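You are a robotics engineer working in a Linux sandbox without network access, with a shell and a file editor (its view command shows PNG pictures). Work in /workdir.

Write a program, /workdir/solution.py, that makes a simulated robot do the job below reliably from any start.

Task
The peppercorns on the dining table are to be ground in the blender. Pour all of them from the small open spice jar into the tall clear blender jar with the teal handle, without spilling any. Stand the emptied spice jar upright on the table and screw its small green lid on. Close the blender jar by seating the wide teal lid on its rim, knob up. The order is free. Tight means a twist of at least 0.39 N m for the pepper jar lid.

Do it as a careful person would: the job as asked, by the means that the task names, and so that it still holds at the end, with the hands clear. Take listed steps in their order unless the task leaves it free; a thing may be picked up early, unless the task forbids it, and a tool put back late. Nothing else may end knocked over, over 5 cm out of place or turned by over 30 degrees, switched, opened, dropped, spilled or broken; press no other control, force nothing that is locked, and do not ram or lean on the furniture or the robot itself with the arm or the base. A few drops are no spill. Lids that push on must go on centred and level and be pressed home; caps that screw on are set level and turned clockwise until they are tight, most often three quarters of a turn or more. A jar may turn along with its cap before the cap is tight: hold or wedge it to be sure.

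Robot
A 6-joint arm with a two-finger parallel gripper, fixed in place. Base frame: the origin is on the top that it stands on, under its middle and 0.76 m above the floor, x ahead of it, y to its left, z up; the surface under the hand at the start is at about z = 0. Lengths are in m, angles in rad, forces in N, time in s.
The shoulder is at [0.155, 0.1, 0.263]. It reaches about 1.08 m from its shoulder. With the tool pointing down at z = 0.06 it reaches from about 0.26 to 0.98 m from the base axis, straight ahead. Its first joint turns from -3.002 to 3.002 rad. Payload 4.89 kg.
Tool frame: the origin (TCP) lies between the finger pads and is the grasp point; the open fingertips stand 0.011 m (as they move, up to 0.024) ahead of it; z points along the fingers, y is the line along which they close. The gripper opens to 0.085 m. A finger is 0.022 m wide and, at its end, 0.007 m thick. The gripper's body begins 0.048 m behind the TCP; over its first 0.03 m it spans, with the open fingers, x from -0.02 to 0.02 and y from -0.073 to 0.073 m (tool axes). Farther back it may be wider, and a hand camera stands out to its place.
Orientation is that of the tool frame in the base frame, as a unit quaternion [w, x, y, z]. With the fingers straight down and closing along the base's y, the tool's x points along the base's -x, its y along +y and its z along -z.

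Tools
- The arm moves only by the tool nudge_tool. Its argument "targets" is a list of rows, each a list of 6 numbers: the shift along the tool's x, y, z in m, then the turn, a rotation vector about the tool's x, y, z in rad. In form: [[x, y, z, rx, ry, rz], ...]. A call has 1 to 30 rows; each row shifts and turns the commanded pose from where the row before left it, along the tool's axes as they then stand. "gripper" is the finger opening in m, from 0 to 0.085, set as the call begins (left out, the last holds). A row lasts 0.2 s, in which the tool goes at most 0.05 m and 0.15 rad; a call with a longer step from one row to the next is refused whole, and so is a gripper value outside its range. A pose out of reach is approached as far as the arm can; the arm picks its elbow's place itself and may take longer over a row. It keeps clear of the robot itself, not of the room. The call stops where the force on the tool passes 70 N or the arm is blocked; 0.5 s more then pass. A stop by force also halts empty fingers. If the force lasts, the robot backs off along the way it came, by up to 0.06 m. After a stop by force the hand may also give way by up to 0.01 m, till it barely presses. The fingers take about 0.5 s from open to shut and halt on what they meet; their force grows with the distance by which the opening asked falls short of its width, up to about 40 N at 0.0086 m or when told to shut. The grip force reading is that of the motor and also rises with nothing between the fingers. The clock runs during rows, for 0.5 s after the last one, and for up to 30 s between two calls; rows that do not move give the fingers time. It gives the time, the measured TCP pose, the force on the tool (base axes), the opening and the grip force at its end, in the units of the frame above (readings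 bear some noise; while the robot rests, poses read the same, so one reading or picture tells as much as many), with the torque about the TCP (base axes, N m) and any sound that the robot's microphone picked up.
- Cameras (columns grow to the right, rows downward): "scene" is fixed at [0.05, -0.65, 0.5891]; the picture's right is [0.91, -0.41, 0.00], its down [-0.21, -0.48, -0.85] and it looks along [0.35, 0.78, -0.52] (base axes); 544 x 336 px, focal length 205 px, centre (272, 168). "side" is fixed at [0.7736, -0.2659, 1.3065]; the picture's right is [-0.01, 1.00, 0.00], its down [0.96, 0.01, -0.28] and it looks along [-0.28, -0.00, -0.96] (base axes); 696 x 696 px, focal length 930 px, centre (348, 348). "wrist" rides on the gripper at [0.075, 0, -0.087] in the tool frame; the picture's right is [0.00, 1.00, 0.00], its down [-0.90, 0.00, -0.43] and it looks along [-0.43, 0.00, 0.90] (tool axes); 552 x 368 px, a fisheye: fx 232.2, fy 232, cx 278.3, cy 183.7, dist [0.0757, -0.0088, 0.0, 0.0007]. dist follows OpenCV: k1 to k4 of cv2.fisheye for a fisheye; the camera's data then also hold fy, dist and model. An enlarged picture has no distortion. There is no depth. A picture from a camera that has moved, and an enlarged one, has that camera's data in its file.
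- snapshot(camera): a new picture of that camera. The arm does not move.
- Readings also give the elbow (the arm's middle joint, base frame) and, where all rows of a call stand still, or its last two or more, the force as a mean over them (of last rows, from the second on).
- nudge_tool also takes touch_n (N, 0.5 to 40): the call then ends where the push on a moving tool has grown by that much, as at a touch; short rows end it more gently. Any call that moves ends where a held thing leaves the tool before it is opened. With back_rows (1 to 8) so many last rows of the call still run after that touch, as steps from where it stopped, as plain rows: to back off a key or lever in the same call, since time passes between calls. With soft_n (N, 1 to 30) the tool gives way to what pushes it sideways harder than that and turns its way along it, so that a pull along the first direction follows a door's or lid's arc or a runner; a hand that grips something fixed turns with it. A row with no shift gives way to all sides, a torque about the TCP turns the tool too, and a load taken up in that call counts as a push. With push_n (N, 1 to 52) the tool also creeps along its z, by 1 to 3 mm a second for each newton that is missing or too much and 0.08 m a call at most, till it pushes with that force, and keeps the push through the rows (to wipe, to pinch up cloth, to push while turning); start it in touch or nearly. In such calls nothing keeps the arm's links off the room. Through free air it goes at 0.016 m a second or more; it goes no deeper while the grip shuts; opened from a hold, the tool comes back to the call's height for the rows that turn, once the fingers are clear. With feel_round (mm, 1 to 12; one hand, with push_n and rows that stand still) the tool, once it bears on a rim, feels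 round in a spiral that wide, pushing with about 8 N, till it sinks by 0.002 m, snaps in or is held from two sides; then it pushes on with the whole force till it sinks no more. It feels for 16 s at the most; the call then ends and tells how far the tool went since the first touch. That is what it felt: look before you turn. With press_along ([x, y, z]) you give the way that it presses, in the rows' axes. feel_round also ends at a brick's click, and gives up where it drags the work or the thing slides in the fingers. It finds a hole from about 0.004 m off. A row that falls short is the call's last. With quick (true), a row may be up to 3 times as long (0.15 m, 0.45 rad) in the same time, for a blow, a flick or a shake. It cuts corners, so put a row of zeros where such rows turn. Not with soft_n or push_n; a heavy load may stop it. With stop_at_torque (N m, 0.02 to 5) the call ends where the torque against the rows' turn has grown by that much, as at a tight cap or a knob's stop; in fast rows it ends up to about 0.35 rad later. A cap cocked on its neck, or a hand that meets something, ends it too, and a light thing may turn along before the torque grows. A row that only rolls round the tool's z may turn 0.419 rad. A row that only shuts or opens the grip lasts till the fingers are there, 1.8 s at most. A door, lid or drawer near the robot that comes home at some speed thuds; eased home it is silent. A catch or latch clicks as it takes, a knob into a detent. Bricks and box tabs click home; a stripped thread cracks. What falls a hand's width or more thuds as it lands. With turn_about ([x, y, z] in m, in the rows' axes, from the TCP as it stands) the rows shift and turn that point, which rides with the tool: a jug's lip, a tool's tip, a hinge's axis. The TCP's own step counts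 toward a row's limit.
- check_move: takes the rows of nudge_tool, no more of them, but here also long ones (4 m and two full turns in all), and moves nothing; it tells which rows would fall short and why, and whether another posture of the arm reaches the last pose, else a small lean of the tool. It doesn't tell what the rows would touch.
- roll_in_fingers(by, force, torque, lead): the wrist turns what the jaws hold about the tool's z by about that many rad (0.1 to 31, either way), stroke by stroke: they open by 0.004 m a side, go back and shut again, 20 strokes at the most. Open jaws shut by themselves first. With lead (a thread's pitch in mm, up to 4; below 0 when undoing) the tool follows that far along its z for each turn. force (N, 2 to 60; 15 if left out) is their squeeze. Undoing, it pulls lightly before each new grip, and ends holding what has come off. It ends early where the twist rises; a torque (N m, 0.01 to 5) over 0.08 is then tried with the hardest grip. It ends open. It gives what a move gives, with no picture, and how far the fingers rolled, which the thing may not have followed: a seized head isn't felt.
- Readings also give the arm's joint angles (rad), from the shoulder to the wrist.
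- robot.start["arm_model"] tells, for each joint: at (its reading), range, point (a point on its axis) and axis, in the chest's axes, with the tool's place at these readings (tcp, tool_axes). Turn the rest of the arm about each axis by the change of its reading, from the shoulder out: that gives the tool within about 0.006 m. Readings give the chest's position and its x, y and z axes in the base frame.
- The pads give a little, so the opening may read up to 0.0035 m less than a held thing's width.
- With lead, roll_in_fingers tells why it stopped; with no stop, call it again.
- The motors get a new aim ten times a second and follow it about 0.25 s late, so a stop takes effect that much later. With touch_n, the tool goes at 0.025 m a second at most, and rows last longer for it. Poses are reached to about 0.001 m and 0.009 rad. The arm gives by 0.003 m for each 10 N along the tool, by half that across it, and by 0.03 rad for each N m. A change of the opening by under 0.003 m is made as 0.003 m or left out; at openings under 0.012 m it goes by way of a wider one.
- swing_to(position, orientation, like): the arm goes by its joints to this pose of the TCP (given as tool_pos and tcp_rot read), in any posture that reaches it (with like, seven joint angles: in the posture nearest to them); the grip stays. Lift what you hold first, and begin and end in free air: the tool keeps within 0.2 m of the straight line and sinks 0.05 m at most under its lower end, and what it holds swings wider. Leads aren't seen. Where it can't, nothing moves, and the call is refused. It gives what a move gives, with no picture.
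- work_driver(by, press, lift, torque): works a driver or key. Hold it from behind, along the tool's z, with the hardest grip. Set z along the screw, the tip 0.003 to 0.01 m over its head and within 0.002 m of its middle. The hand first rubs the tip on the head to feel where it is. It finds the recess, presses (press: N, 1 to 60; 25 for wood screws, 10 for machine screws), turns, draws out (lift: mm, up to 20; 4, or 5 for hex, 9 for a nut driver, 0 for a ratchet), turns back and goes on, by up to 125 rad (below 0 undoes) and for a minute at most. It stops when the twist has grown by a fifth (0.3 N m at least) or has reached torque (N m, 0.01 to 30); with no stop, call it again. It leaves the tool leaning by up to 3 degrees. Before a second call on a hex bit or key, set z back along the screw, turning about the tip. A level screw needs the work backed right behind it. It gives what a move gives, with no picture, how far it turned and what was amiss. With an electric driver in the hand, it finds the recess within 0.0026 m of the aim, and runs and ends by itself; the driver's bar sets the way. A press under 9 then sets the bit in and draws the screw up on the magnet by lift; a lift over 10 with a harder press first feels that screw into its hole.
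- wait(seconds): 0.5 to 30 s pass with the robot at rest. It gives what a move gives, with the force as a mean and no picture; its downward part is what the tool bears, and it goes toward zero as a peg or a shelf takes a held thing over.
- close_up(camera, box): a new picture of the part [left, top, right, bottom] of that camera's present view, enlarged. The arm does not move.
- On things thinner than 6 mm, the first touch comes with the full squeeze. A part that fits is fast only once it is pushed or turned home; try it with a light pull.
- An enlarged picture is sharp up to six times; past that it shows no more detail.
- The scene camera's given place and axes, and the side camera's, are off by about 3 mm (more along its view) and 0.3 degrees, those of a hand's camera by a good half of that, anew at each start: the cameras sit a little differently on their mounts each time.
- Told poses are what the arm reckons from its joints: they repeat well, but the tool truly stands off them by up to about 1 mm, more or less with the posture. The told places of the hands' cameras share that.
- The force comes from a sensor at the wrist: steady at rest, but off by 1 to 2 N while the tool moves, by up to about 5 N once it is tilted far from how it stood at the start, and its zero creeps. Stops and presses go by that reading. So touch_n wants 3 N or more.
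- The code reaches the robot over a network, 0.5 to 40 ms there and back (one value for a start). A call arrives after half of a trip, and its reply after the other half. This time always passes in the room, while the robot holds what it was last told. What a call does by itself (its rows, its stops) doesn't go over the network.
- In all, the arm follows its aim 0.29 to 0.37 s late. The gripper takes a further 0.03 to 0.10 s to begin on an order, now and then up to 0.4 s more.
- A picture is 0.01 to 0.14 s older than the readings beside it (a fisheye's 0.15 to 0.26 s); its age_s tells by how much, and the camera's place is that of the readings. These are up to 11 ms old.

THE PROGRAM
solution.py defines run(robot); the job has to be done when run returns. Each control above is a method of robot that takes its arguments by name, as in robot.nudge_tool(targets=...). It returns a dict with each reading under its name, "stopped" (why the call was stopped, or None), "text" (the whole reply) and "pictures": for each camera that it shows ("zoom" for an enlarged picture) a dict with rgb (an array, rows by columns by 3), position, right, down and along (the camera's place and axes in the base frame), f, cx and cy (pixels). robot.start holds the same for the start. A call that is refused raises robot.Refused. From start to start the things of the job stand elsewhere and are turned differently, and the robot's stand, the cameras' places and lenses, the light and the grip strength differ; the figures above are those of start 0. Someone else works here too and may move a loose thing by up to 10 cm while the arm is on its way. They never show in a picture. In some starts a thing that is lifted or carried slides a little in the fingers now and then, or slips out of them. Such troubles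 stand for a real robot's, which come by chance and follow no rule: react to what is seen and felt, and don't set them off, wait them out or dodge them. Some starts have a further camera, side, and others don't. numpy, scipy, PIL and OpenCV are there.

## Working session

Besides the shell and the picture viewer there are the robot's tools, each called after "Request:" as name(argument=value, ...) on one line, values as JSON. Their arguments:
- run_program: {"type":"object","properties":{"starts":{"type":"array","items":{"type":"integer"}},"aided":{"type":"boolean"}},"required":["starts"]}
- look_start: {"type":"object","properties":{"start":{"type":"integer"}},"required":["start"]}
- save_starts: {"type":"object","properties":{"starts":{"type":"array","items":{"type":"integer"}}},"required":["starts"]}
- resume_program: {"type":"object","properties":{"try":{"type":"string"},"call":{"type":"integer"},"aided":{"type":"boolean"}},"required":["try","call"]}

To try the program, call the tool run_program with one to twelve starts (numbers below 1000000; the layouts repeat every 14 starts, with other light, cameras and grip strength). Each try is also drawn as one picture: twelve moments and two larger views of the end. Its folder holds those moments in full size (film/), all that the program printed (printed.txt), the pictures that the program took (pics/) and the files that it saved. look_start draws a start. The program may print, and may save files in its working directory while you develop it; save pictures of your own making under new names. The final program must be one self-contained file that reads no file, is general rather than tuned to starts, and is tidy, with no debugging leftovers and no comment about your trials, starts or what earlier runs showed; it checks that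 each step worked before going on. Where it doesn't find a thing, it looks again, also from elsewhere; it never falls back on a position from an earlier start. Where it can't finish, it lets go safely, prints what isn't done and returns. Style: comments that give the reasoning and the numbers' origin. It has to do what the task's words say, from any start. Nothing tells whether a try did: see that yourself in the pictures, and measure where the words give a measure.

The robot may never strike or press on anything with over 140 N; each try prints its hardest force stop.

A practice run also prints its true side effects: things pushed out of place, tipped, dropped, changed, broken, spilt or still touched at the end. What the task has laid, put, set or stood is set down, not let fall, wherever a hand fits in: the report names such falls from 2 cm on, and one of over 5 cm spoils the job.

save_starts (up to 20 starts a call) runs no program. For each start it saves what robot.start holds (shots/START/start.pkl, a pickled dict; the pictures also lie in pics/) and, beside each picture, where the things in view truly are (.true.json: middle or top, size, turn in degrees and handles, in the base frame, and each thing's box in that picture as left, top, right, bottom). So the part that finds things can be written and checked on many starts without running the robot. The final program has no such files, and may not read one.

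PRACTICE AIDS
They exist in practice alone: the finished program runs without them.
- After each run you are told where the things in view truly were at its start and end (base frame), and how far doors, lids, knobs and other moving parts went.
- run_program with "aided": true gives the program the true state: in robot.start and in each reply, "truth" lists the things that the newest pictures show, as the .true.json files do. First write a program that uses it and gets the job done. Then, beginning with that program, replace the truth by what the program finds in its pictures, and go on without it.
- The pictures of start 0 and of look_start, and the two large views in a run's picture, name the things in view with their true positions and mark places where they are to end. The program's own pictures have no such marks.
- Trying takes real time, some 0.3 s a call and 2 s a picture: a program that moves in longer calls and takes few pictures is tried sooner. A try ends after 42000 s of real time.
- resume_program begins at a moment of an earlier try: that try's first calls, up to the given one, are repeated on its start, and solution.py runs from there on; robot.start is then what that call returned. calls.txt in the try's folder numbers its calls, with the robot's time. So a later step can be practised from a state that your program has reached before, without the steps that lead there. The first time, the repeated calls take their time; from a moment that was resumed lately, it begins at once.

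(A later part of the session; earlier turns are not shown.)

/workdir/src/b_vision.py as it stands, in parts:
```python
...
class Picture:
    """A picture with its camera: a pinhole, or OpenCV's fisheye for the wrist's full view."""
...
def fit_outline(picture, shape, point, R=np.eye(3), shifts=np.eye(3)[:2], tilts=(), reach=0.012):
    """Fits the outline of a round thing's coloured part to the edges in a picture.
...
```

```bash
cd /workdir; ls; ls src dev runs | head -80; cat src/a_geometry.py
```

```text
dev
pics
runs
shots
solution.py
src
start0
tmp
dev:
base.py
e1.py
e2.py
e3.py
e4.py
e5.py
mont.py
plate.py
short.sh
test_kin.py

runs:
002_start0
003_start0
003_start12
004_start2
005_start2
006_start2
007_start1
007_start10
007_start11
007_start12
007_start13
007_start3
007_start4
007_start5
007_start6
007_start7
007_start8
007_start9

src:
a_geometry.py
b_vision.py
from collections import namedtuple

import cv2
import numpy as np
from scipy import ndimage
from scipy.spatial.transform import Rotation

UP = np.array([0.0, 0.0, 1.0])


class Trouble(Exception):
    """A step did not go as planned; the message says what was seen or felt."""


# ---------------------------------------------------------------- poses

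Pose = namedtuple("Pose", "p R")  # of the TCP; with a leading axis, a whole path


def turn(vector):
    return Rotation.from_rotvec(vector).as_matrix()


def heading(azimuth):
    return np.array([np.cos(azimuth), np.sin(azimuth), 0.0])


def at_height(point, z):
    return np.array([point[0], point[1], z])


def apart(a, b):
    """Distance in plan."""
    return float(np.hypot(a[0] - b[0], a[1] - b[1]))


def pointing(azimuth, dip=np.pi / 2):
    """Tool axes with the fingers `dip` below level, closing level, and the camera on top."""
    z = np.cos(dip) * heading(azimuth) - np.sin(dip) * UP
    x = np.sin(dip) * heading(azimuth) + np.cos(dip) * UP
    return np.column_stack([x, np.cross(z, x), z])


def moved(pose, shift):
    return Pose(pose.p + shift, pose.R)


def line(*poses):
    """The straight path through poses, in steps of 15 mm or 0.08 rad at most."""
    ps, Rs = [poses[0].p[None]], [poses[0].R[None]]
    for a, b in zip(poses, poses[1:]):
        rotation = Rotation.from_matrix(b.R @ a.R.T).as_rotvec()
        steps = int(max(np.linalg.norm(b.p - a.p) / 0.015, np.linalg.norm(rotation) / 0.08)) + 1
        t = np.arange(1, steps + 1)[:, None] / steps
        ps.append(a.p + t * (b.p - a.p))
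        Rs.append(turn(t * rotation) @ a.R)
    return Pose(np.concatenate(ps), np.concatenate(Rs))


def joined(*paths):
    return Pose(np.concatenate([path.p for path in paths]), np.concatenate([path.R for path in paths]))


# ---------------------------------------------------------------- the arm

class Kinematics:
    """Closed-form model of the arm, in the elbow-up posture in which it starts.

    Joints 2, 3 and 4 have parallel axes, so the arm is a planar chain that stands a fixed
    distance to the left of joint 1. The lengths come from robot.start["arm_model"].
    """

    def __init__(self, start):
        model = start["arm_model"]
        real = [0, 1, 3, 4, 5, 6]  # the model's third entry is a dummy
        points = np.array(model["point"])[real] + start["chest position"]
        axes = np.array(model["axis"])[real]
        self.base, left = points[0], axes[1]
        self.left_of = (points - self.base) @ left
        flat = points - np.outer(self.left_of, left)
        self.upper, self.fore = np.linalg.norm(np.diff(flat[1:4], axis=0), axis=1)
        self.link = (points[4] - points[5]) @ axes[4]
        wrist = points[4] - self.link * axes[4]
        self.hand = np.linalg.norm(np.array(model["tcp"]) + start["chest position"] - wrist)
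        self.limits = np.array(model["range"])[real] + [0.08, -0.08]
        self.limits[2, 0] = 0.3  # a straight elbow and a wrist in line with it are singular
        self.limits[4] = 0.45, np.pi - 0.45

    @staticmethod
    def _frame(q1):
        zero = np.zeros_like(q1)
        return np.stack([np.cos(q1), np.sin(q1), zero], -1), np.stack([-np.sin(q1), np.cos(q1), zero], -1)

    def joints(self, pose):
        """Joint angles for a pose or a path; NaN where it is out of reach or range."""
        x, z = pose.R[..., 0], pose.R[..., 2]
        wrist = pose.p - self.hand * z - self.base
        with np.errstate(invalid="ignore"):
            q1 = np.arctan2(wrist[..., 1], wrist[..., 0])
            q1 = q1 - np.arcsin(self.left_of[4] / np.hypot(wrist[..., 0], wrist[..., 1]))
            ahead, left = self._frame(q1)
            q5 = np.arccos(np.sum(z * left, -1))
            lean = np.arctan2(-z[..., 2], np.sum(z * ahead, -1))
            link = np.sin(lean)[..., None] * ahead + np.cos(lean)[..., None] * UP
            u, h = np.sum((wrist - self.link * link) * ahead, -1), (wrist - self.link * link)[..., 2]
            q3 = np.arccos((u * u + h * h - self.upper ** 2 - self.fore ** 2) / (2 * self.upper * self.fore))
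            q2 = np.arctan2(u, h) - np.arctan2(self.fore * np.sin(q3), self.upper + self.fore * np.cos(q3))
            middle = self.limits[3].mean()
            q4 = (q2 + q3 + np.pi / 2 - lean - middle + np.pi) % (2 * np.pi) + middle - np.pi
            q6 = np.arctan2(np.sum(x * np.cross(link, z), -1), -np.sum(x * link, -1))
            q = np.stack([q1, q2, q3, q4, q5, q6], -1)
            good = np.all((q >= self.limits[:, 0]) & (q <= self.limits[:, 1]), -1)
        return np.where(good[..., None], q, np.nan)

    def chain(self, q):
        """The corners of the arm from the shoulder to the wrist, and the tool's pose."""
        ahead, left = self._frame(q[..., 0])

        def along(angle):
            return np.sin(angle)[..., None] * ahead + np.cos(angle)[..., None] * UP

        lean = q[..., 1] + q[..., 2] - q[..., 3] + np.pi / 2
        link = along(lean)
        shoulder = self.base + self.left_of[1] * left
        upper_end = shoulder + self.upper * along(q[..., 1])
        elbow = upper_end + (self.left_of[2] - self.left_of[1]) * left
        fore_end = elbow + self.fore * along(q[..., 1] + q[..., 2])
        bend = fore_end + (self.left_of[4] - self.left_of[2]) * left
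        wrist = bend + self.link * link
        z = np.sin(q[..., 4:5]) * along(lean + np.pi / 2) + np.cos(q[..., 4:5]) * left
        x = -np.cos(q[..., 5:6]) * link + np.sin(q[..., 5:6]) * np.cross(link, z)
        tool = Pose(wrist + self.hand * z, np.stack([x, np.cross(z, x), z], -1))
        return np.stack([shoulder, upper_end, elbow, fore_end, bend, wrist], -2), tool

    def sweep(self, a, b):
        """The path from pose a to pose b that is straight in the joints: it passes no joint's end."""
        qa, qb = self.joints(a), self.joints(b)
        if np.isnan(qa + qb).any():
            return line(a, b)
        steps = int(np.max(np.abs(qb - qa) / [0.025, 0.03, 0.04, 0.07, 0.07, 0.08])) + 1
        return self.chain(qa + np.linspace(0, 1, steps + 1)[:, None] * (qb - qa))[1]
```

```bash
cd /workdir; cat src/b_vision.py; cat dev/base.py; cat dev/e5.py; cat dev/mont.py
```

```text
# ---------------------------------------------------------------- pictures

class Picture:
    """A picture with its camera: a pinhole, or OpenCV's fisheye for the wrist's full view."""

    def __init__(self, data):
        self.rgb = np.asarray(data["rgb"], np.float32)
        self.position = np.asarray(data["position"], float)
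        self.axes = np.array([data["right"], data["down"], data["along"]], float)
        self.focal = np.array([data["f"], data.get("fy", data["f"])], float)
        self.middle = np.array([data["cx"], data["cy"]], float)
        self.dist = np.asarray(data["dist"], float) if data.get("model") == "fisheye" else None
        self.size = np.array(self.rgb.shape[1::-1])

    def project(self, points):
        """Pixel coordinates, measured from the picture's corner."""
        d = (points - self.position) @ self.axes.T
        if self.dist is None:
            return self.middle + self.focal * d[..., :2] / np.maximum(d[..., 2:], 1e-3)
        off = np.maximum(np.linalg.norm(d[..., :2], axis=-1, keepdims=True), 1e-9)
        angle = np.arctan2(off, d[..., 2:])
        bent = angle * (1 + sum(k * angle ** (2 * i + 2) for i, k in enumerate(self.dist)))
        return self.middle + self.focal * bent * d[..., :2] / off

    def shows(self, pixels, margin=1):
        return np.all((pixels >= margin) & (pixels <= self.size - margin), -1)

    @staticmethod
    def sample(image, pixels):
        return ndimage.map_coordinates(image, [pixels[..., 1] - 0.5, pixels[..., 0] - 0.5], order=1, mode="nearest")

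    def tint(self, colour):
        """How green, or teal, each pixel is: about -0.25 on wood, 0 on grey and over 0.2 on the colour.

        Ratios of the channels leave out the shading; the 30 added keeps black fingers grey.
        """
        r, g, b = cv2.split(cv2.GaussianBlur(self.rgb, (0, 0), 0.7))
        tint = (g - r) / (g + r + 30)
        if colour == "green":
            return np.minimum(tint, (g - b) / (g + b + 30))
        return np.minimum(tint, 1.5 * (b - r) / (b + r + 30))


def circle(radius, z, count=90):
    angle = np.arange(count) * 2 * np.pi / count
    return np.column_stack([radius * np.cos(angle), radius * np.sin(angle), np.full(count, z)])


Fit = namedtuple("Fit", "point R share")


def fit_outline(picture, shape, point, R=np.eye(3), shifts=np.eye(3)[:2], tilts=(), reach=0.012):
    """Fits the outline of a round thing's coloured part to the edges in a picture.

    `point` is the middle of the thing's foot and R its axes. The fit may move it along `shifts` and
    turn it, about the coloured part, round `tilts`. Edges are sought up to `reach` from the outline.
    The result's share is the part of the outline that lies on an edge.
    """
    tint = picture.tint(shape.colour)
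    rings = np.array([circle(r, z) for r, z in shape.outline])
    pivot = rings.mean(axis=(0, 1))
    model = (rings - pivot).reshape(-1, 3)
    tangent = np.cross(UP, model)
    centre, share = point + R @ pivot, 0.0
    for narrowing in (1, 1, 0.5, 0.25, 0, 0):
        points = centre + model @ R.T
        pixels = picture.project(points)
        hull = cv2.convexHull(pixels.astype(np.float32), returnPoints=False)[:, 0]
        points, pixels = points[hull], pixels[hull]
        along = picture.project(points + 1e-3 * tangent[hull] @ R.T) - pixels
        normal = along[:, ::-1] * [1, -1] / np.maximum(np.linalg.norm(along, axis=1, keepdims=True), 1e-9)
        normal *= np.sign(np.sum(normal * (pixels - pixels.mean(0)), axis=1, keepdims=True))
        scale = picture.focal[0] / np.linalg.norm(centre - picture.position)  # pixels a metre
        span = max(narrowing * reach * scale, 4)
        offsets = np.arange(-span - 3, span + 3.1, 0.5)
        values = picture.sample(tint, pixels[:, None] + offsets[:, None] * normal[:, None])
        fall = -ndimage.gaussian_filter1d(values, 2, axis=1, order=1, mode="nearest")
        best = 6 + np.argmax(fall[:, 6:-6] * (1 - 0.5 * (offsets[6:-6] / span) ** 2), axis=1)
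        window = best[:, None] + np.arange(-6, 7)
        weight = np.maximum(np.take_along_axis(fall, window, 1), 0)
        step = weight.sum(1)
        error = (weight ** 2 * offsets[window]).sum(1) / np.maximum((weight ** 2).sum(1), 1e-12)
        seen = (step > 0.08) & picture.shows(pixels, 3)
        if seen.sum() < 20:
            return Fit(point, R, 0.0)
        motions = [np.broadcast_to(s, points.shape) for s in shifts] + [np.cross(t, points - centre) for t in tilts]
        J = np.column_stack([np.sum((picture.project(points + 1e-4 * m) - pixels) * normal, 1) for m in motions]) / 1e-4
        change = np.zeros(len(motions))
        for width in np.geomspace(span, max(span / 6, 0.8), 6):
            w = seen / (1 + ((error - J @ change) / width) ** 2) ** 2
            change = np.linalg.solve((J.T * w) @ J + np.eye(len(motions)), (J.T * w) @ error)
        centre = centre + change[:len(shifts)] @ np.array(shifts)
        if len(tilts):
            R = turn(change[len(shifts):] @ np.array(tilts)) @ R
        share = float(np.mean(seen & (np.abs(error - J @ change) < max(1.2, 0.0007 * scale))))
    return Fit(centre - R @ pivot, R, share)
import numpy as np, time, pickle, cv2
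from scipy.spatial.transform import Rotation as Rot
np.set_printoptions(precision=4,suppress=True,linewidth=200)
def rot_of(r):
    w,x,y,z=r['tcp_rot']; return Rot.from_quat([x,y,z,w]).as_matrix()
def rv(v): return Rot.from_rotvec(v).as_matrix()
def down(yaw):
    return rv([0,0,yaw])@np.diag([-1.,1,-1])
def slant(az,pitch):
    "tool pointing along azimuth az, pitch below level, camera on top"
    z=np.array([np.cos(az)*np.cos(pitch),np.sin(az)*np.cos(pitch),-np.sin(pitch)])
    x=np.array([np.cos(az)*np.sin(pitch),np.sin(az)*np.sin(pitch),np.cos(pitch)])
    return np.column_stack([x,np.cross(z,x),z])
class Kin:
    def __init__(s,start):
        m=start['arm_model']; c=np.array(start['chest position'])
        s.idx=[i for i,a in enumerate(m['axis']) if np.linalg.norm(a)>0.5]
        s.q0=np.array(m['at'])[s.idx]; s.lim=np.array(m['range'])[s.idx]
        s.pt=np.array(m['point'])[s.idx]+c; s.ax=np.array(m['axis'])[s.idx]
        s.ax/=np.linalg.norm(s.ax,axis=1)[:,None]
        s.p0=np.array(m['tcp'])+c; s.R0=Rot.from_matrix(np.array(m['tool_axes']).T).as_matrix()
    def fk(s,q):
        R=np.eye(3); t=np.zeros(3); pts=[]; axs=[]
        for i in range(6):
            pts.append(R@s.pt[i]+t); axs.append(R@s.ax[i])
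            Ri=cv2.Rodrigues(s.ax[i]*(q[i]-s.q0[i]))[0]
            t=t+R@(s.pt[i]-Ri@s.pt[i]); R=R@Ri
        return R@s.p0+t,R@s.R0,np.array(pts),np.array(axs)
    def ik(s,p,R,q):
        q=np.array(q,float)
        for it in range(40):
            p1,R1,pts,axs=s.fk(q)
            e=np.r_[p-p1,cv2.Rodrigues(R@R1.T)[0].ravel()]
            if np.abs(e).max()<1e-4: return q
            J=np.vstack([np.cross(axs,p1-pts).T,axs.T])
            d=np.linalg.solve(J.T@J+1e-5*np.eye(6),J.T@e)
            q+=d*min(1,0.4/np.abs(d).max())
        return None
class A:
    def __init__(s,robot):
        s.robot=robot; s.r=robot.start
        s.kin=Kin(robot.start) if 'arm_model' in robot.start else None
    @property
    def p(s): return np.array(s.r['tool_pos'])
    @property
    def R(s): return rot_of(s.r)
    def rows(s,way,v=0.045,w=0.14):
        p0,R0=s.p,s.R; rows=[]
        for p,R in way:
            p=np.array(p,float)
            r=Rot.from_matrix(R0.T@R).as_rotvec()
            n=int(max(1,np.ceil(np.linalg.norm(p-p0)/v),np.ceil(np.linalg.norm(r)/w)))
            for i in range(n):
                rows.append([float(x) for x in list((R0@rv(r*i/n)).T@(p-p0)/n)+list(r/n)])
            p0,R0=p,R
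        return rows
    def go(s,p,R,v=0.045,w=0.14,**kw): return s.way([(p,R)],v,w,**kw)
    def way(s,way,v=0.045,w=0.14,**kw):
        rows=s.rows(way,v,w)
        for i in range(0,len(rows),30):
            s.r=s.robot.nudge_tool(targets=rows[i:i+30],**kw)
            if s.r['stopped']: break
        p,R=way[-1]
        print('t=%.1f'%s.r['clock'],'aim',np.array(p),'err mm',np.round((s.p-p)*1000,1),'rot',np.round(Rot.from_matrix(s.R@R.T).as_rotvec(),3),'F',s.r['wrist_force'],'T',s.r['ft_torque'],'w',s.r['gripper_width'],'q',s.r['joint angles'],s.r['stopped'])
        return s.r
    def call(s,name,**kw):
        s.r=getattr(s.robot,name)(**kw); print('>>',name,{k:v for k,v in kw.items() if k!='targets'}); print('   '+' | '.join(l for l in s.r['text'].split('\n') if not l.startswith(('chest','elbow','joints allow'))))
        return s.r
    def truth(s,name):
        for t in s.r['truth']:
            if t['name']==name: return t
    def snap(s,name,cam='wrist'):
        r=s.robot.snapshot(camera=cam); save(name,r['pictures'][cam]); s.r['truth']=r.get('truth'); return r['pictures'][cam]
    def zoom(s,name,cam,p,h):
        if cam=='wrist':
            pos=s.p+s.R@np.array([0.075,0,-0.087]); d=s.R.T@(np.array(p)-pos)
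            x,y,z=d[1],d@[-0.9028,0,-0.43],d@[-0.43,0,0.9028]
            th=np.arctan2(np.hypot(x,y),z); k=232.2*th*(1+0.0757*th**2)/np.hypot(x,y)
            u,v=278.3+k*x,183.7+k*y; hh=232*h/np.linalg.norm(d)
            box=[int(max(0,u-hh)),int(max(0,v-hh)),int(min(552,u+hh)),int(min(368,v+hh))]
        else: box=box_of(s.pics[cam],p,h)
        r=s.robot.close_up(camera=cam,box=box); save(name,r['pictures']['zoom']); return r['pictures']['zoom']
def save(name,pic):
    cv2.imwrite(name+'.png',pic['rgb'][:,:,::-1])
    pickle.dump({k:pic[k] for k in pic},open(name+'.pkl','wb'))
def box_of(pic,p,h):
    d=np.array(p)-pic['position']; z=d@pic['along']
    u=pic['cx']+pic['f']*(d@pic['right'])/z; v=pic['cy']+pic['f']*(d@pic['down'])/z
    k=pic['f']*h/z
    return [int(u-k),int(v-k),int(u+k),int(v+k)]
def run(robot):
    a=A(robot); a.pics=robot.start['pictures']
    def T(n): return a.truth(n)
    def still(): a.r=robot.wait(seconds=0.5)
    a.go([0.40,-0.24,0.5],down(-0.8)); still(); a.snap('survey'); tr={t['name']:t for t in a.r['truth']}
    a.snap('scene','scene'); tr.update({t['name']:t for t in a.r['truth']})
    bl=np.array(tr['blender jar rim']['top']); jar=np.array(tr['pepper jar']['centre']); lid=np.array(tr['blender lid']['centre'])
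    a.zoom('sv_jar','wrist',jar+[0,0,0.03],0.08); a.zoom('sv_lid','wrist',lid,0.11); a.zoom('sv_bl','wrist',bl*[1,1,0],0.1); a.zoom('sc_bl','scene',bl*[1,1,0],0.09)
    a.go([0.52,-0.47,0.28],down(-0.8)); still(); a.snap('capview'); tr.update({t['name']:t for t in a.r['truth']})
    cap=np.array(tr['pepper jar lid']['centre'])
    for nm,p,zs in (('cap',cap,(0.15,0.15,0.13)),('jar',jar,(0.14,0.14,0.2))):
        for i,(yaw,off) in enumerate(((-2.3,0.07),(0.8,0.07),(-0.8,0.0))):
            R=down(yaw); 
            if i==1: a.go(a.p+[0,0,0.03],down(-0.8))
            a.go(np.array([p[0],p[1],zs[i]])-off*R[:,0],R); still(); a.zoom(f'{nm}_{i}','wrist',[p[0],p[1],0.008 if nm=='cap' else 0.083],0.048)
        a.go(a.p+[0,0,0.05],down(-0.8))
    a.go([0.45,-0.3,0.33],down(-0.8))
    for i,d in enumerate((0.28,0.2,0.12,0.05)):
        u=np.array([0.35,-0.94,0]); R=down(1.92)
        R=down(np.arctan2(-u[1],-u[0]))
        p=bl*[1,1,0]+u*(d-0.075)+[0,0,0.3]
        if np.hypot(p[0]-0.06,p[1])<0.33: p[0]=0.06+np.sqrt(max(0.33**2-p[1]**2,0))
        if i==0: a.go(p,down(0.5))
        a.go(p,down(1.5)); still(); a.zoom(f'bl_{i}','wrist',bl*[1,1,0],0.09)
        if i==0: a.snap('blview'); a.zoom('lid_0','wrist',lid,0.1)
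    tr.update({t['name']:t for t in a.r['truth']})
    pickle.dump(tr,open('truth.pkl','wb'))
import sys,cv2,numpy as np
# mont.py out cols height files...
out=sys.argv[1]; cols=int(sys.argv[2]); H=int(sys.argv[3]); ims=[]
for f in sys.argv[4:]:
    im=cv2.imread(f)
    if im is None: print('missing',f); continue
    im=cv2.resize(im,(int(im.shape[1]*H/im.shape[0]),H),interpolation=cv2.INTER_AREA if H<im.shape[0] else cv2.INTER_CUBIC)
    lab='/'.join(f.split('/')[-2:])[-34:]
    cv2.putText(im,lab,(3,14),0,0.45,(0,0,0),3); cv2.putText(im,lab,(3,14),0,0.45,(0,255,255),1)
    ims.append(im)
rows=[np.hstack(ims[i:i+cols]) for i in range(0,len(ims),cols)]
W=max(r.shape[1] for r in rows)
cv2.imwrite(out,np.vstack([np.pad(r,((0,0),(0,W-r.shape[1]),(0,0))) for r in rows]),[1,88])
```

```bash
cd /workdir; ls runs/007_start1; python dev/mont.py tmp/m.jpg 3 368 runs/007_start{1,3,4,5,6,7,8,9,10,11,12,13}/survey.png; python dev/mont.py tmp/m2.jpg 6 280 runs/007_start{1,4,8}/{cap_0,cap_1,cap_2,jar_0,jar_1,jar_2}.png runs/007_start{1,4}/{bl_0,bl_1,bl_2,bl_3,sv_bl,lid_0}.png
```

```text
bl_0.pkl
bl_0.png
bl_1.pkl
bl_1.png
bl_2.pkl
bl_2.png
bl_3.pkl
bl_3.png
blview.pkl
blview.png
calls.txt
cap_0.pkl
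cap_0.png
cap_1.pkl
cap_1.png
cap_2.pkl
cap_2.png
capview.pkl
capview.png
film
film.png
jar_0.pkl
jar_0.png
jar_1.pkl
jar_1.png
jar_2.pkl
jar_2.png
lid_0.pkl
lid_0.png
pics
printed.txt
sc_bl.pkl
sc_bl.png
scene.pkl
scene.png
solution.py
survey.pkl
survey.png
sv_bl.pkl
sv_bl.png
sv_jar.pkl
sv_jar.png
sv_lid.pkl
sv_lid.png
truth.pkl
```

View /workdir/tmp/m.jpg

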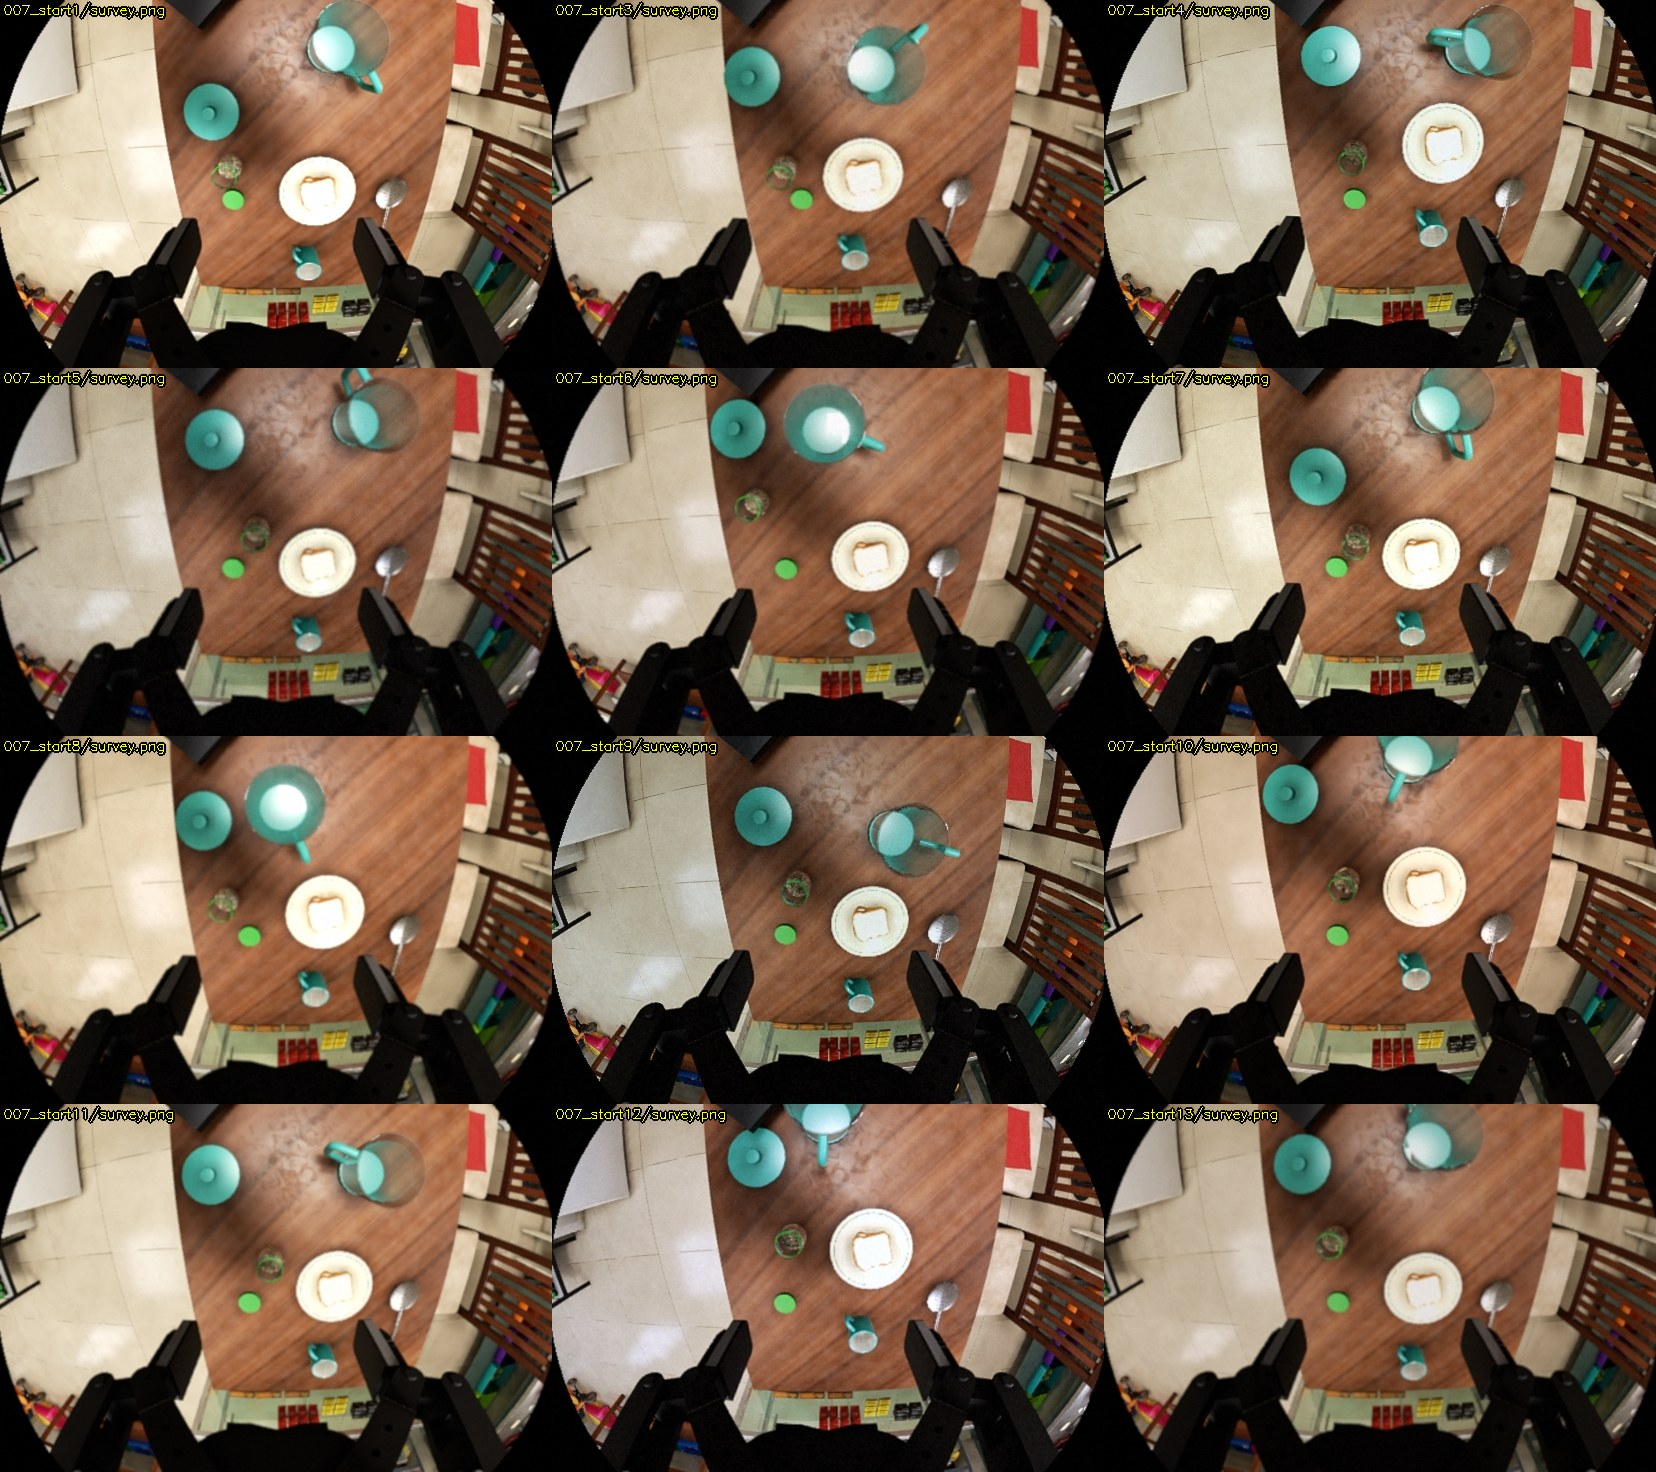

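View /workdir/tmp/m2.jpg

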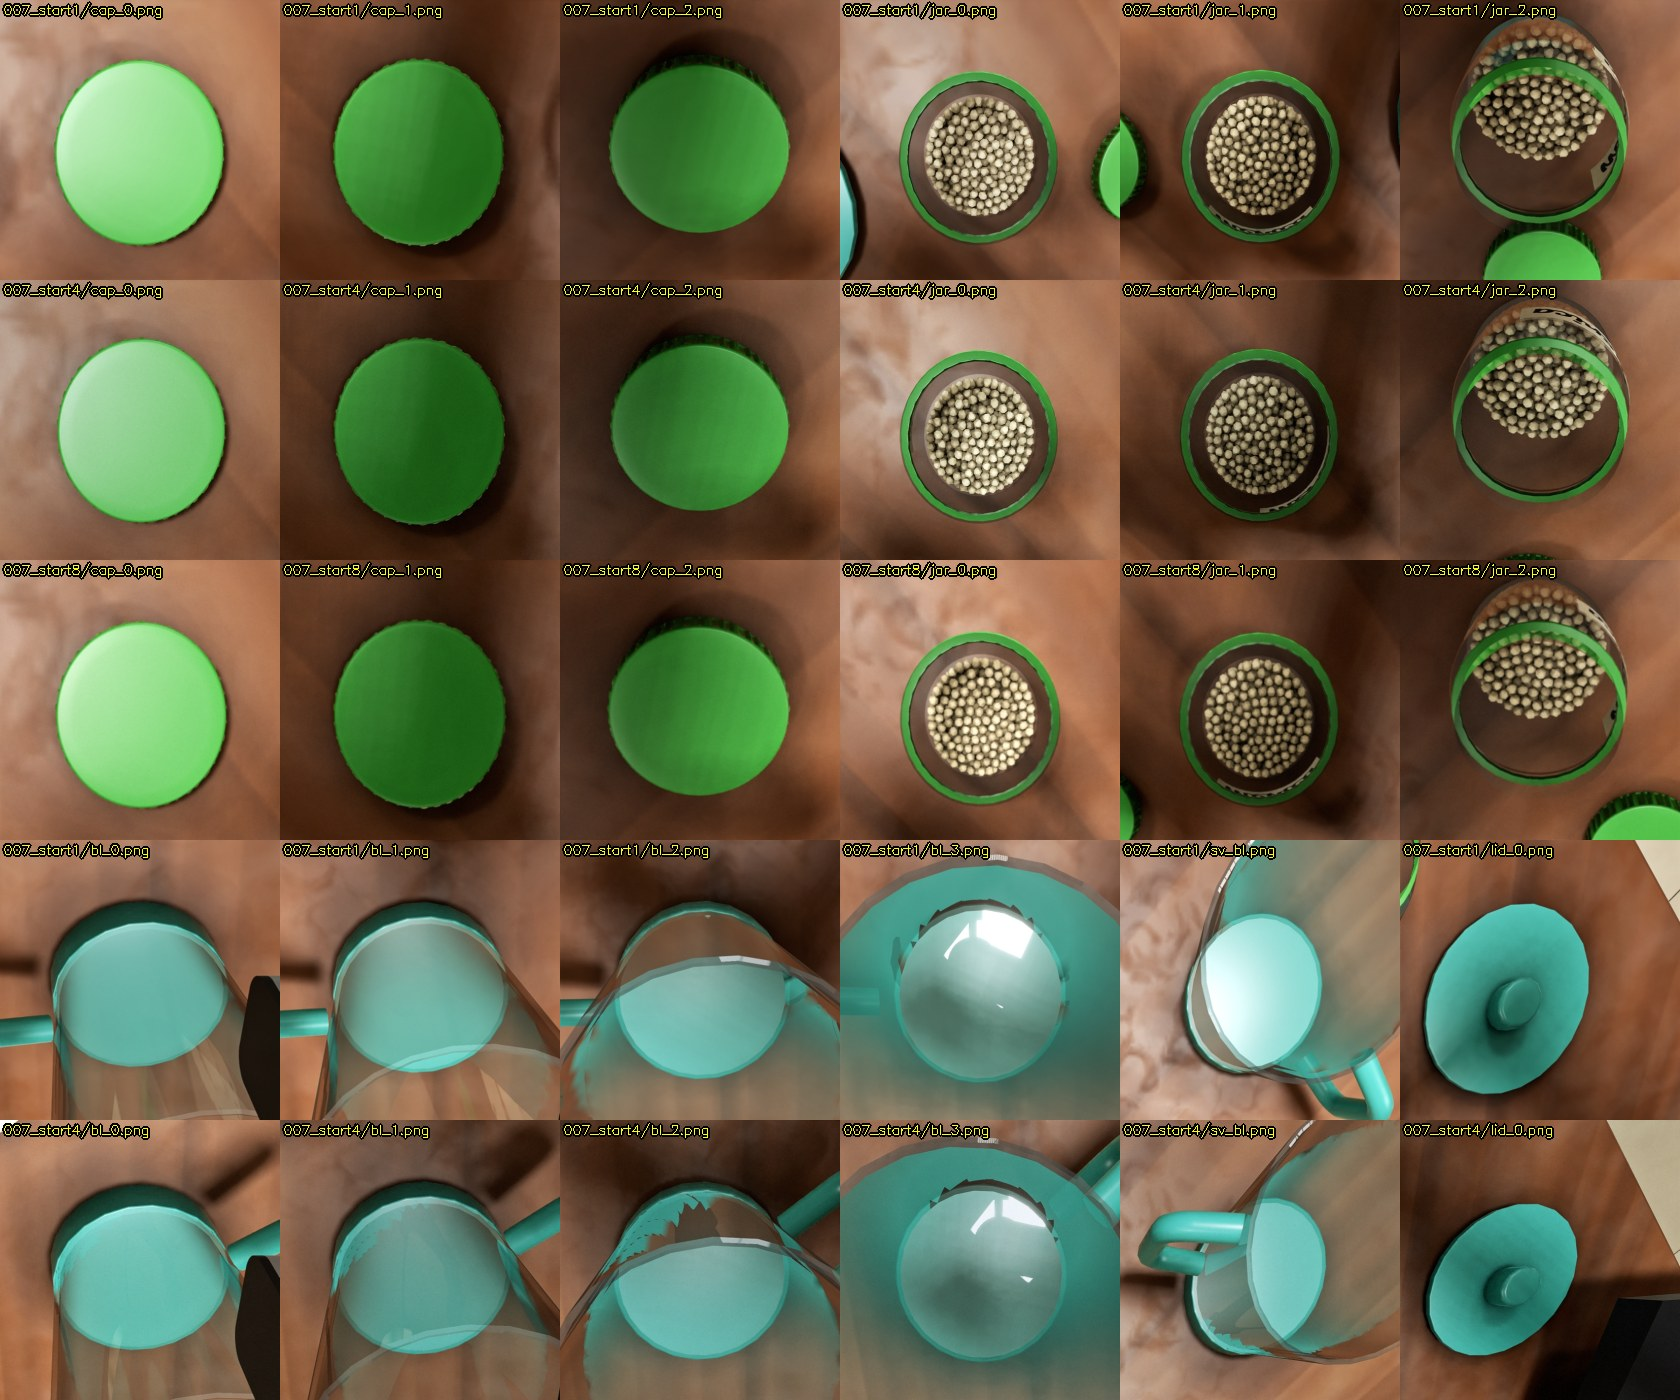

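```bash
cd /workdir; cat > dev/lib.py <<'E'
import glob,pickle,sys
src=''.join(open(f).read() for f in sorted(glob.glob('/workdir/src/*.py')))
exec(compile(src,'src','exec'),globals())
np.set_printoptions(precision=4,suppress=True,linewidth=200)
def load(f): return Picture(pickle.load(open(f,'rb')))
def truth(d): return pickle.load(open(d+'/truth.pkl','rb'))
E
cat > dev/cal1.py <<'E'
from lib import *
S=namedtuple('S','colour outline')
dirs=sorted(glob.glob('/workdir/runs/007_*'))
print(truth(dirs[0]))
def test(shape,name,files,free):
    for f in files:
        out=[]
        for d in dirs:
            t=np.array(truth(d)[name]['top' if 'rim' in name else 'centre'])*[1,1,0]
            pic=load(f'{d}/{f}.pkl')
            fit=fit_outline(pic,shape,t+[0.004,-0.004,0],shifts=np.eye(3)[:free])
            out.append(np.r_[(fit.point-t)*1000,fit.share])
        out=np.array(out); print(name,f,'mean',out.mean(0).round(2),'sd',out.std(0).round(2),'min share',out[:,3].min().round(2))
test(S('green',[(0.031,0),(0.031,0.014)]),'pepper jar lid',['cap_0','cap_1','cap_2','capview','survey'],2)
test(S('green',[(0.031,0),(0.031,0.014)]),'pepper jar lid',['cap_0','cap_1','cap_2'],3)
test(S('green',[(0.031,0.081),(0.031,0.085)]),'pepper jar',['jar_0','jar_1','jar_2','sv_jar','survey'],2)
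test(S('green',[(0.031,0.081),(0.031,0.085)]),'pepper jar',['jar_0','jar_1','jar_2'],3)
test(S('teal',[(0.0717,0.008),(0.0717,0.016)]),'blender lid',['lid_0','sv_lid','survey','scene'],2)
test(S('teal',[(0.0717,0.008),(0.0717,0.016)]),'blender lid',['lid_0','sv_lid'],3)
test(S('teal',[(0.05,0.0),(0.05,0.022)]),'blender jar rim',['bl_0','bl_1','bl_2','bl_3','sv_bl','sc_bl'],2)
E
cd dev; python cal1.py
```

```text
{'pepper jar': {'name': 'pepper jar', 'centre': [0.409, -0.437, 0.049], 'size': [0.068, 0.068, 0.098], 'yaw': 135.0, 'tilt': 0, 'foot_top_z': [0.0, 0.098]}, 'blender jar': {'name': 'blender jar', 'centre': [0.408, -0.051, 0.095], 'size': [0.187, 0.129, 0.19], 'yaw': -7.0, 'tilt': 0, 'foot_top_z': [0.0, 0.19], 'handles': [[0.49, -0.061, 0.115]]}, 'dining table': {'name': 'dining table', 'top': [0.304, -0.332, 0.0], 'size': [1.1, 0.26], 'yaw': 135.0}, 'blender lid': {'name': 'blender lid', 'centre': [0.279, -0.357, 0.022], 'size': [0.144, 0.144, 0.043], 'yaw': -175.0, 'tilt': 0, 'foot_top_z': [0.0, 0.043]}, 'blender jar rim': {'name': 'blender jar rim', 'top': [0.383, -0.047, 0.19], 'size': [0.14, 0.14], 'yaw': -7.0}, 'pepper jar lid': {'name': 'pepper jar lid', 'centre': [0.481, -0.509, 0.008], 'size': [0.063, 0.062, 0.015], 'yaw': 135.0, 'tilt': 0, 'foot_top_z': [0.0, 0.015]}, 'slice of bread': {'name': 'slice of bread', 'centre': [0.636, -0.323, 0.01], 'corners': [[0.578, -0.317, 0.007], [0.64, -0.381, 0.007], [0.693, -0.321, 0.007], [0.637, -0.265, 0.013]], 'top_z': 0.016}, 'melamine plate': {'name': 'melamine plate', 'centre': [0.635, -0.324, 0.012], 'size': [0.216, 0.205, 0.024], 'yaw': 135.0, 'tilt': 0, 'foot_top_z': [0.0, 0.024]}, 'mug': {'name': 'mug', 'centre': [0.772, -0.506, 0.043], 'size': [0.115, 0.076, 0.085], 'yaw': 175.0, 'tilt': 0, 'foot_top_z':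 [0.0, 0.085], 'handles': [[0.722, -0.502, 0.048]]}}
pepper jar lid cap_0 mean [-0.03  0.11  0.    0.91] sd [1.01 1.3  0.   0.15] min share 0.51
pepper jar lid cap_1 mean [ 0.06 -0.16  0.    0.89] sd [1.49 1.2  0.   0.14] min share 0.61
pepper jar lid cap_2 mean [ 0.39 -0.27  0.    0.9 ] sd [1.16 1.3  0.   0.13] min share 0.62
pepper jar lid capview mean [ 0.05 -0.6   0.    1.  ] sd [1.36 1.59 0.   0.  ] min share 0.99
pepper jar lid survey mean [ 0.82 -1.3   0.    1.  ] sd [1.76 2.13 0.   0.  ] min share 1.0
pepper jar lid cap_0 mean [-0.07 -0.09  1.53  1.  ] sd [0.98 1.25 1.2  0.  ] min share 1.0
pepper jar lid cap_1 mean [0.22 0.06 1.88 1.  ] sd [1.43 1.19 1.28 0.  ] min share 1.0
pepper jar lid cap_2 mean [-0.21  0.28  1.7   1.  ] sd [1.15 1.36 1.36 0.  ] min share 1.0
pepper jar jar_0 mean [-0.3  -0.16  0.    0.77] sd [1.27 1.13 0.   0.18] min share 0.48
pepper jar jar_1 mean [0.27 0.25 0.   0.83] sd [1.3  1.27 0.   0.17] min share 0.54
pepper jar jar_2 mean [-0.11  0.26  0.    0.81] sd [0.75 1.32 0.   0.13] min share 0.65
pepper jar sv_jar mean [0.28 0.41 0.   0.89] sd [1.41 1.87 0.   0.1 ] min share 0.7
pepper jar survey mean [-1.64  3.31  0.    0.55] sd [2.44 2.34 0.   0.04] min share 0.49
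pepper jar jar_0 mean [-0.1  -0.03 -1.38  1.  ] sd [1.17 1.13 1.28 0.  ] min share 1.0
pepper jar jar_1 mean [ 0.17  0.11 -0.92  1.  ] sd [1.26 1.23 1.36 0.  ] min share 1.0
pepper jar jar_2 mean [ 0.3  -0.2  -2.01  1.  ] sd [0.91 1.38 1.2  0.  ] min share 0.99
blender lid lid_0 mean [0.28 0.2  0.   0.85] sd [1.84 1.76 0.   0.18] min share 0.37
blender lid sv_lid mean [ 0.52 -0.43  0.    0.87] sd [1.92 2.06 0.   0.13] min share 0.64
blender lid survey mean [1.56 0.27 0.   0.82] sd [1.86 2.1  0.   0.15] min share 0.48
blender lid scene mean [-1.11 -0.33  0.    0.96] sd [3.67 3.29 0.   0.06] min share 0.85
blender lid lid_0 mean [0.98 0.28 0.98 0.92] sd [1.29 1.62 1.62 0.05] min share 0.8
blender lid sv_lid mean [ 0.92 -0.24  1.24  0.96] sd [1.83 2.12 1.46 0.04] min share 0.85
blender jar rim bl_0 mean [ 1.09 -4.93  0.    0.31] sd [1.   1.79 0.   0.03] min share 0.25
blender jar rim bl_1 mean [ 0.48 -5.49  0.    0.27] sd [1.2  1.62 0.   0.05] min share 0.13
blender jar rim bl_2 mean [ 1.43 -4.42  0.    0.25] sd [2.04 2.94 0.   0.04] min share 0.14
blender jar rim bl_3 mean [ 3.38 -2.17  0.    0.1 ] sd [2.23 4.25 0.   0.1 ] min share 0.0
blender jar rim sv_bl mean [ 2.7  -4.4   0.    0.17] sd [2.16 1.87 0.   0.09] min share 0.0
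blender jar rim sc_bl mean [-1.19 -5.12  0.    0.29] sd [3.97 3.95 0.   0.04] min share 0.23
```

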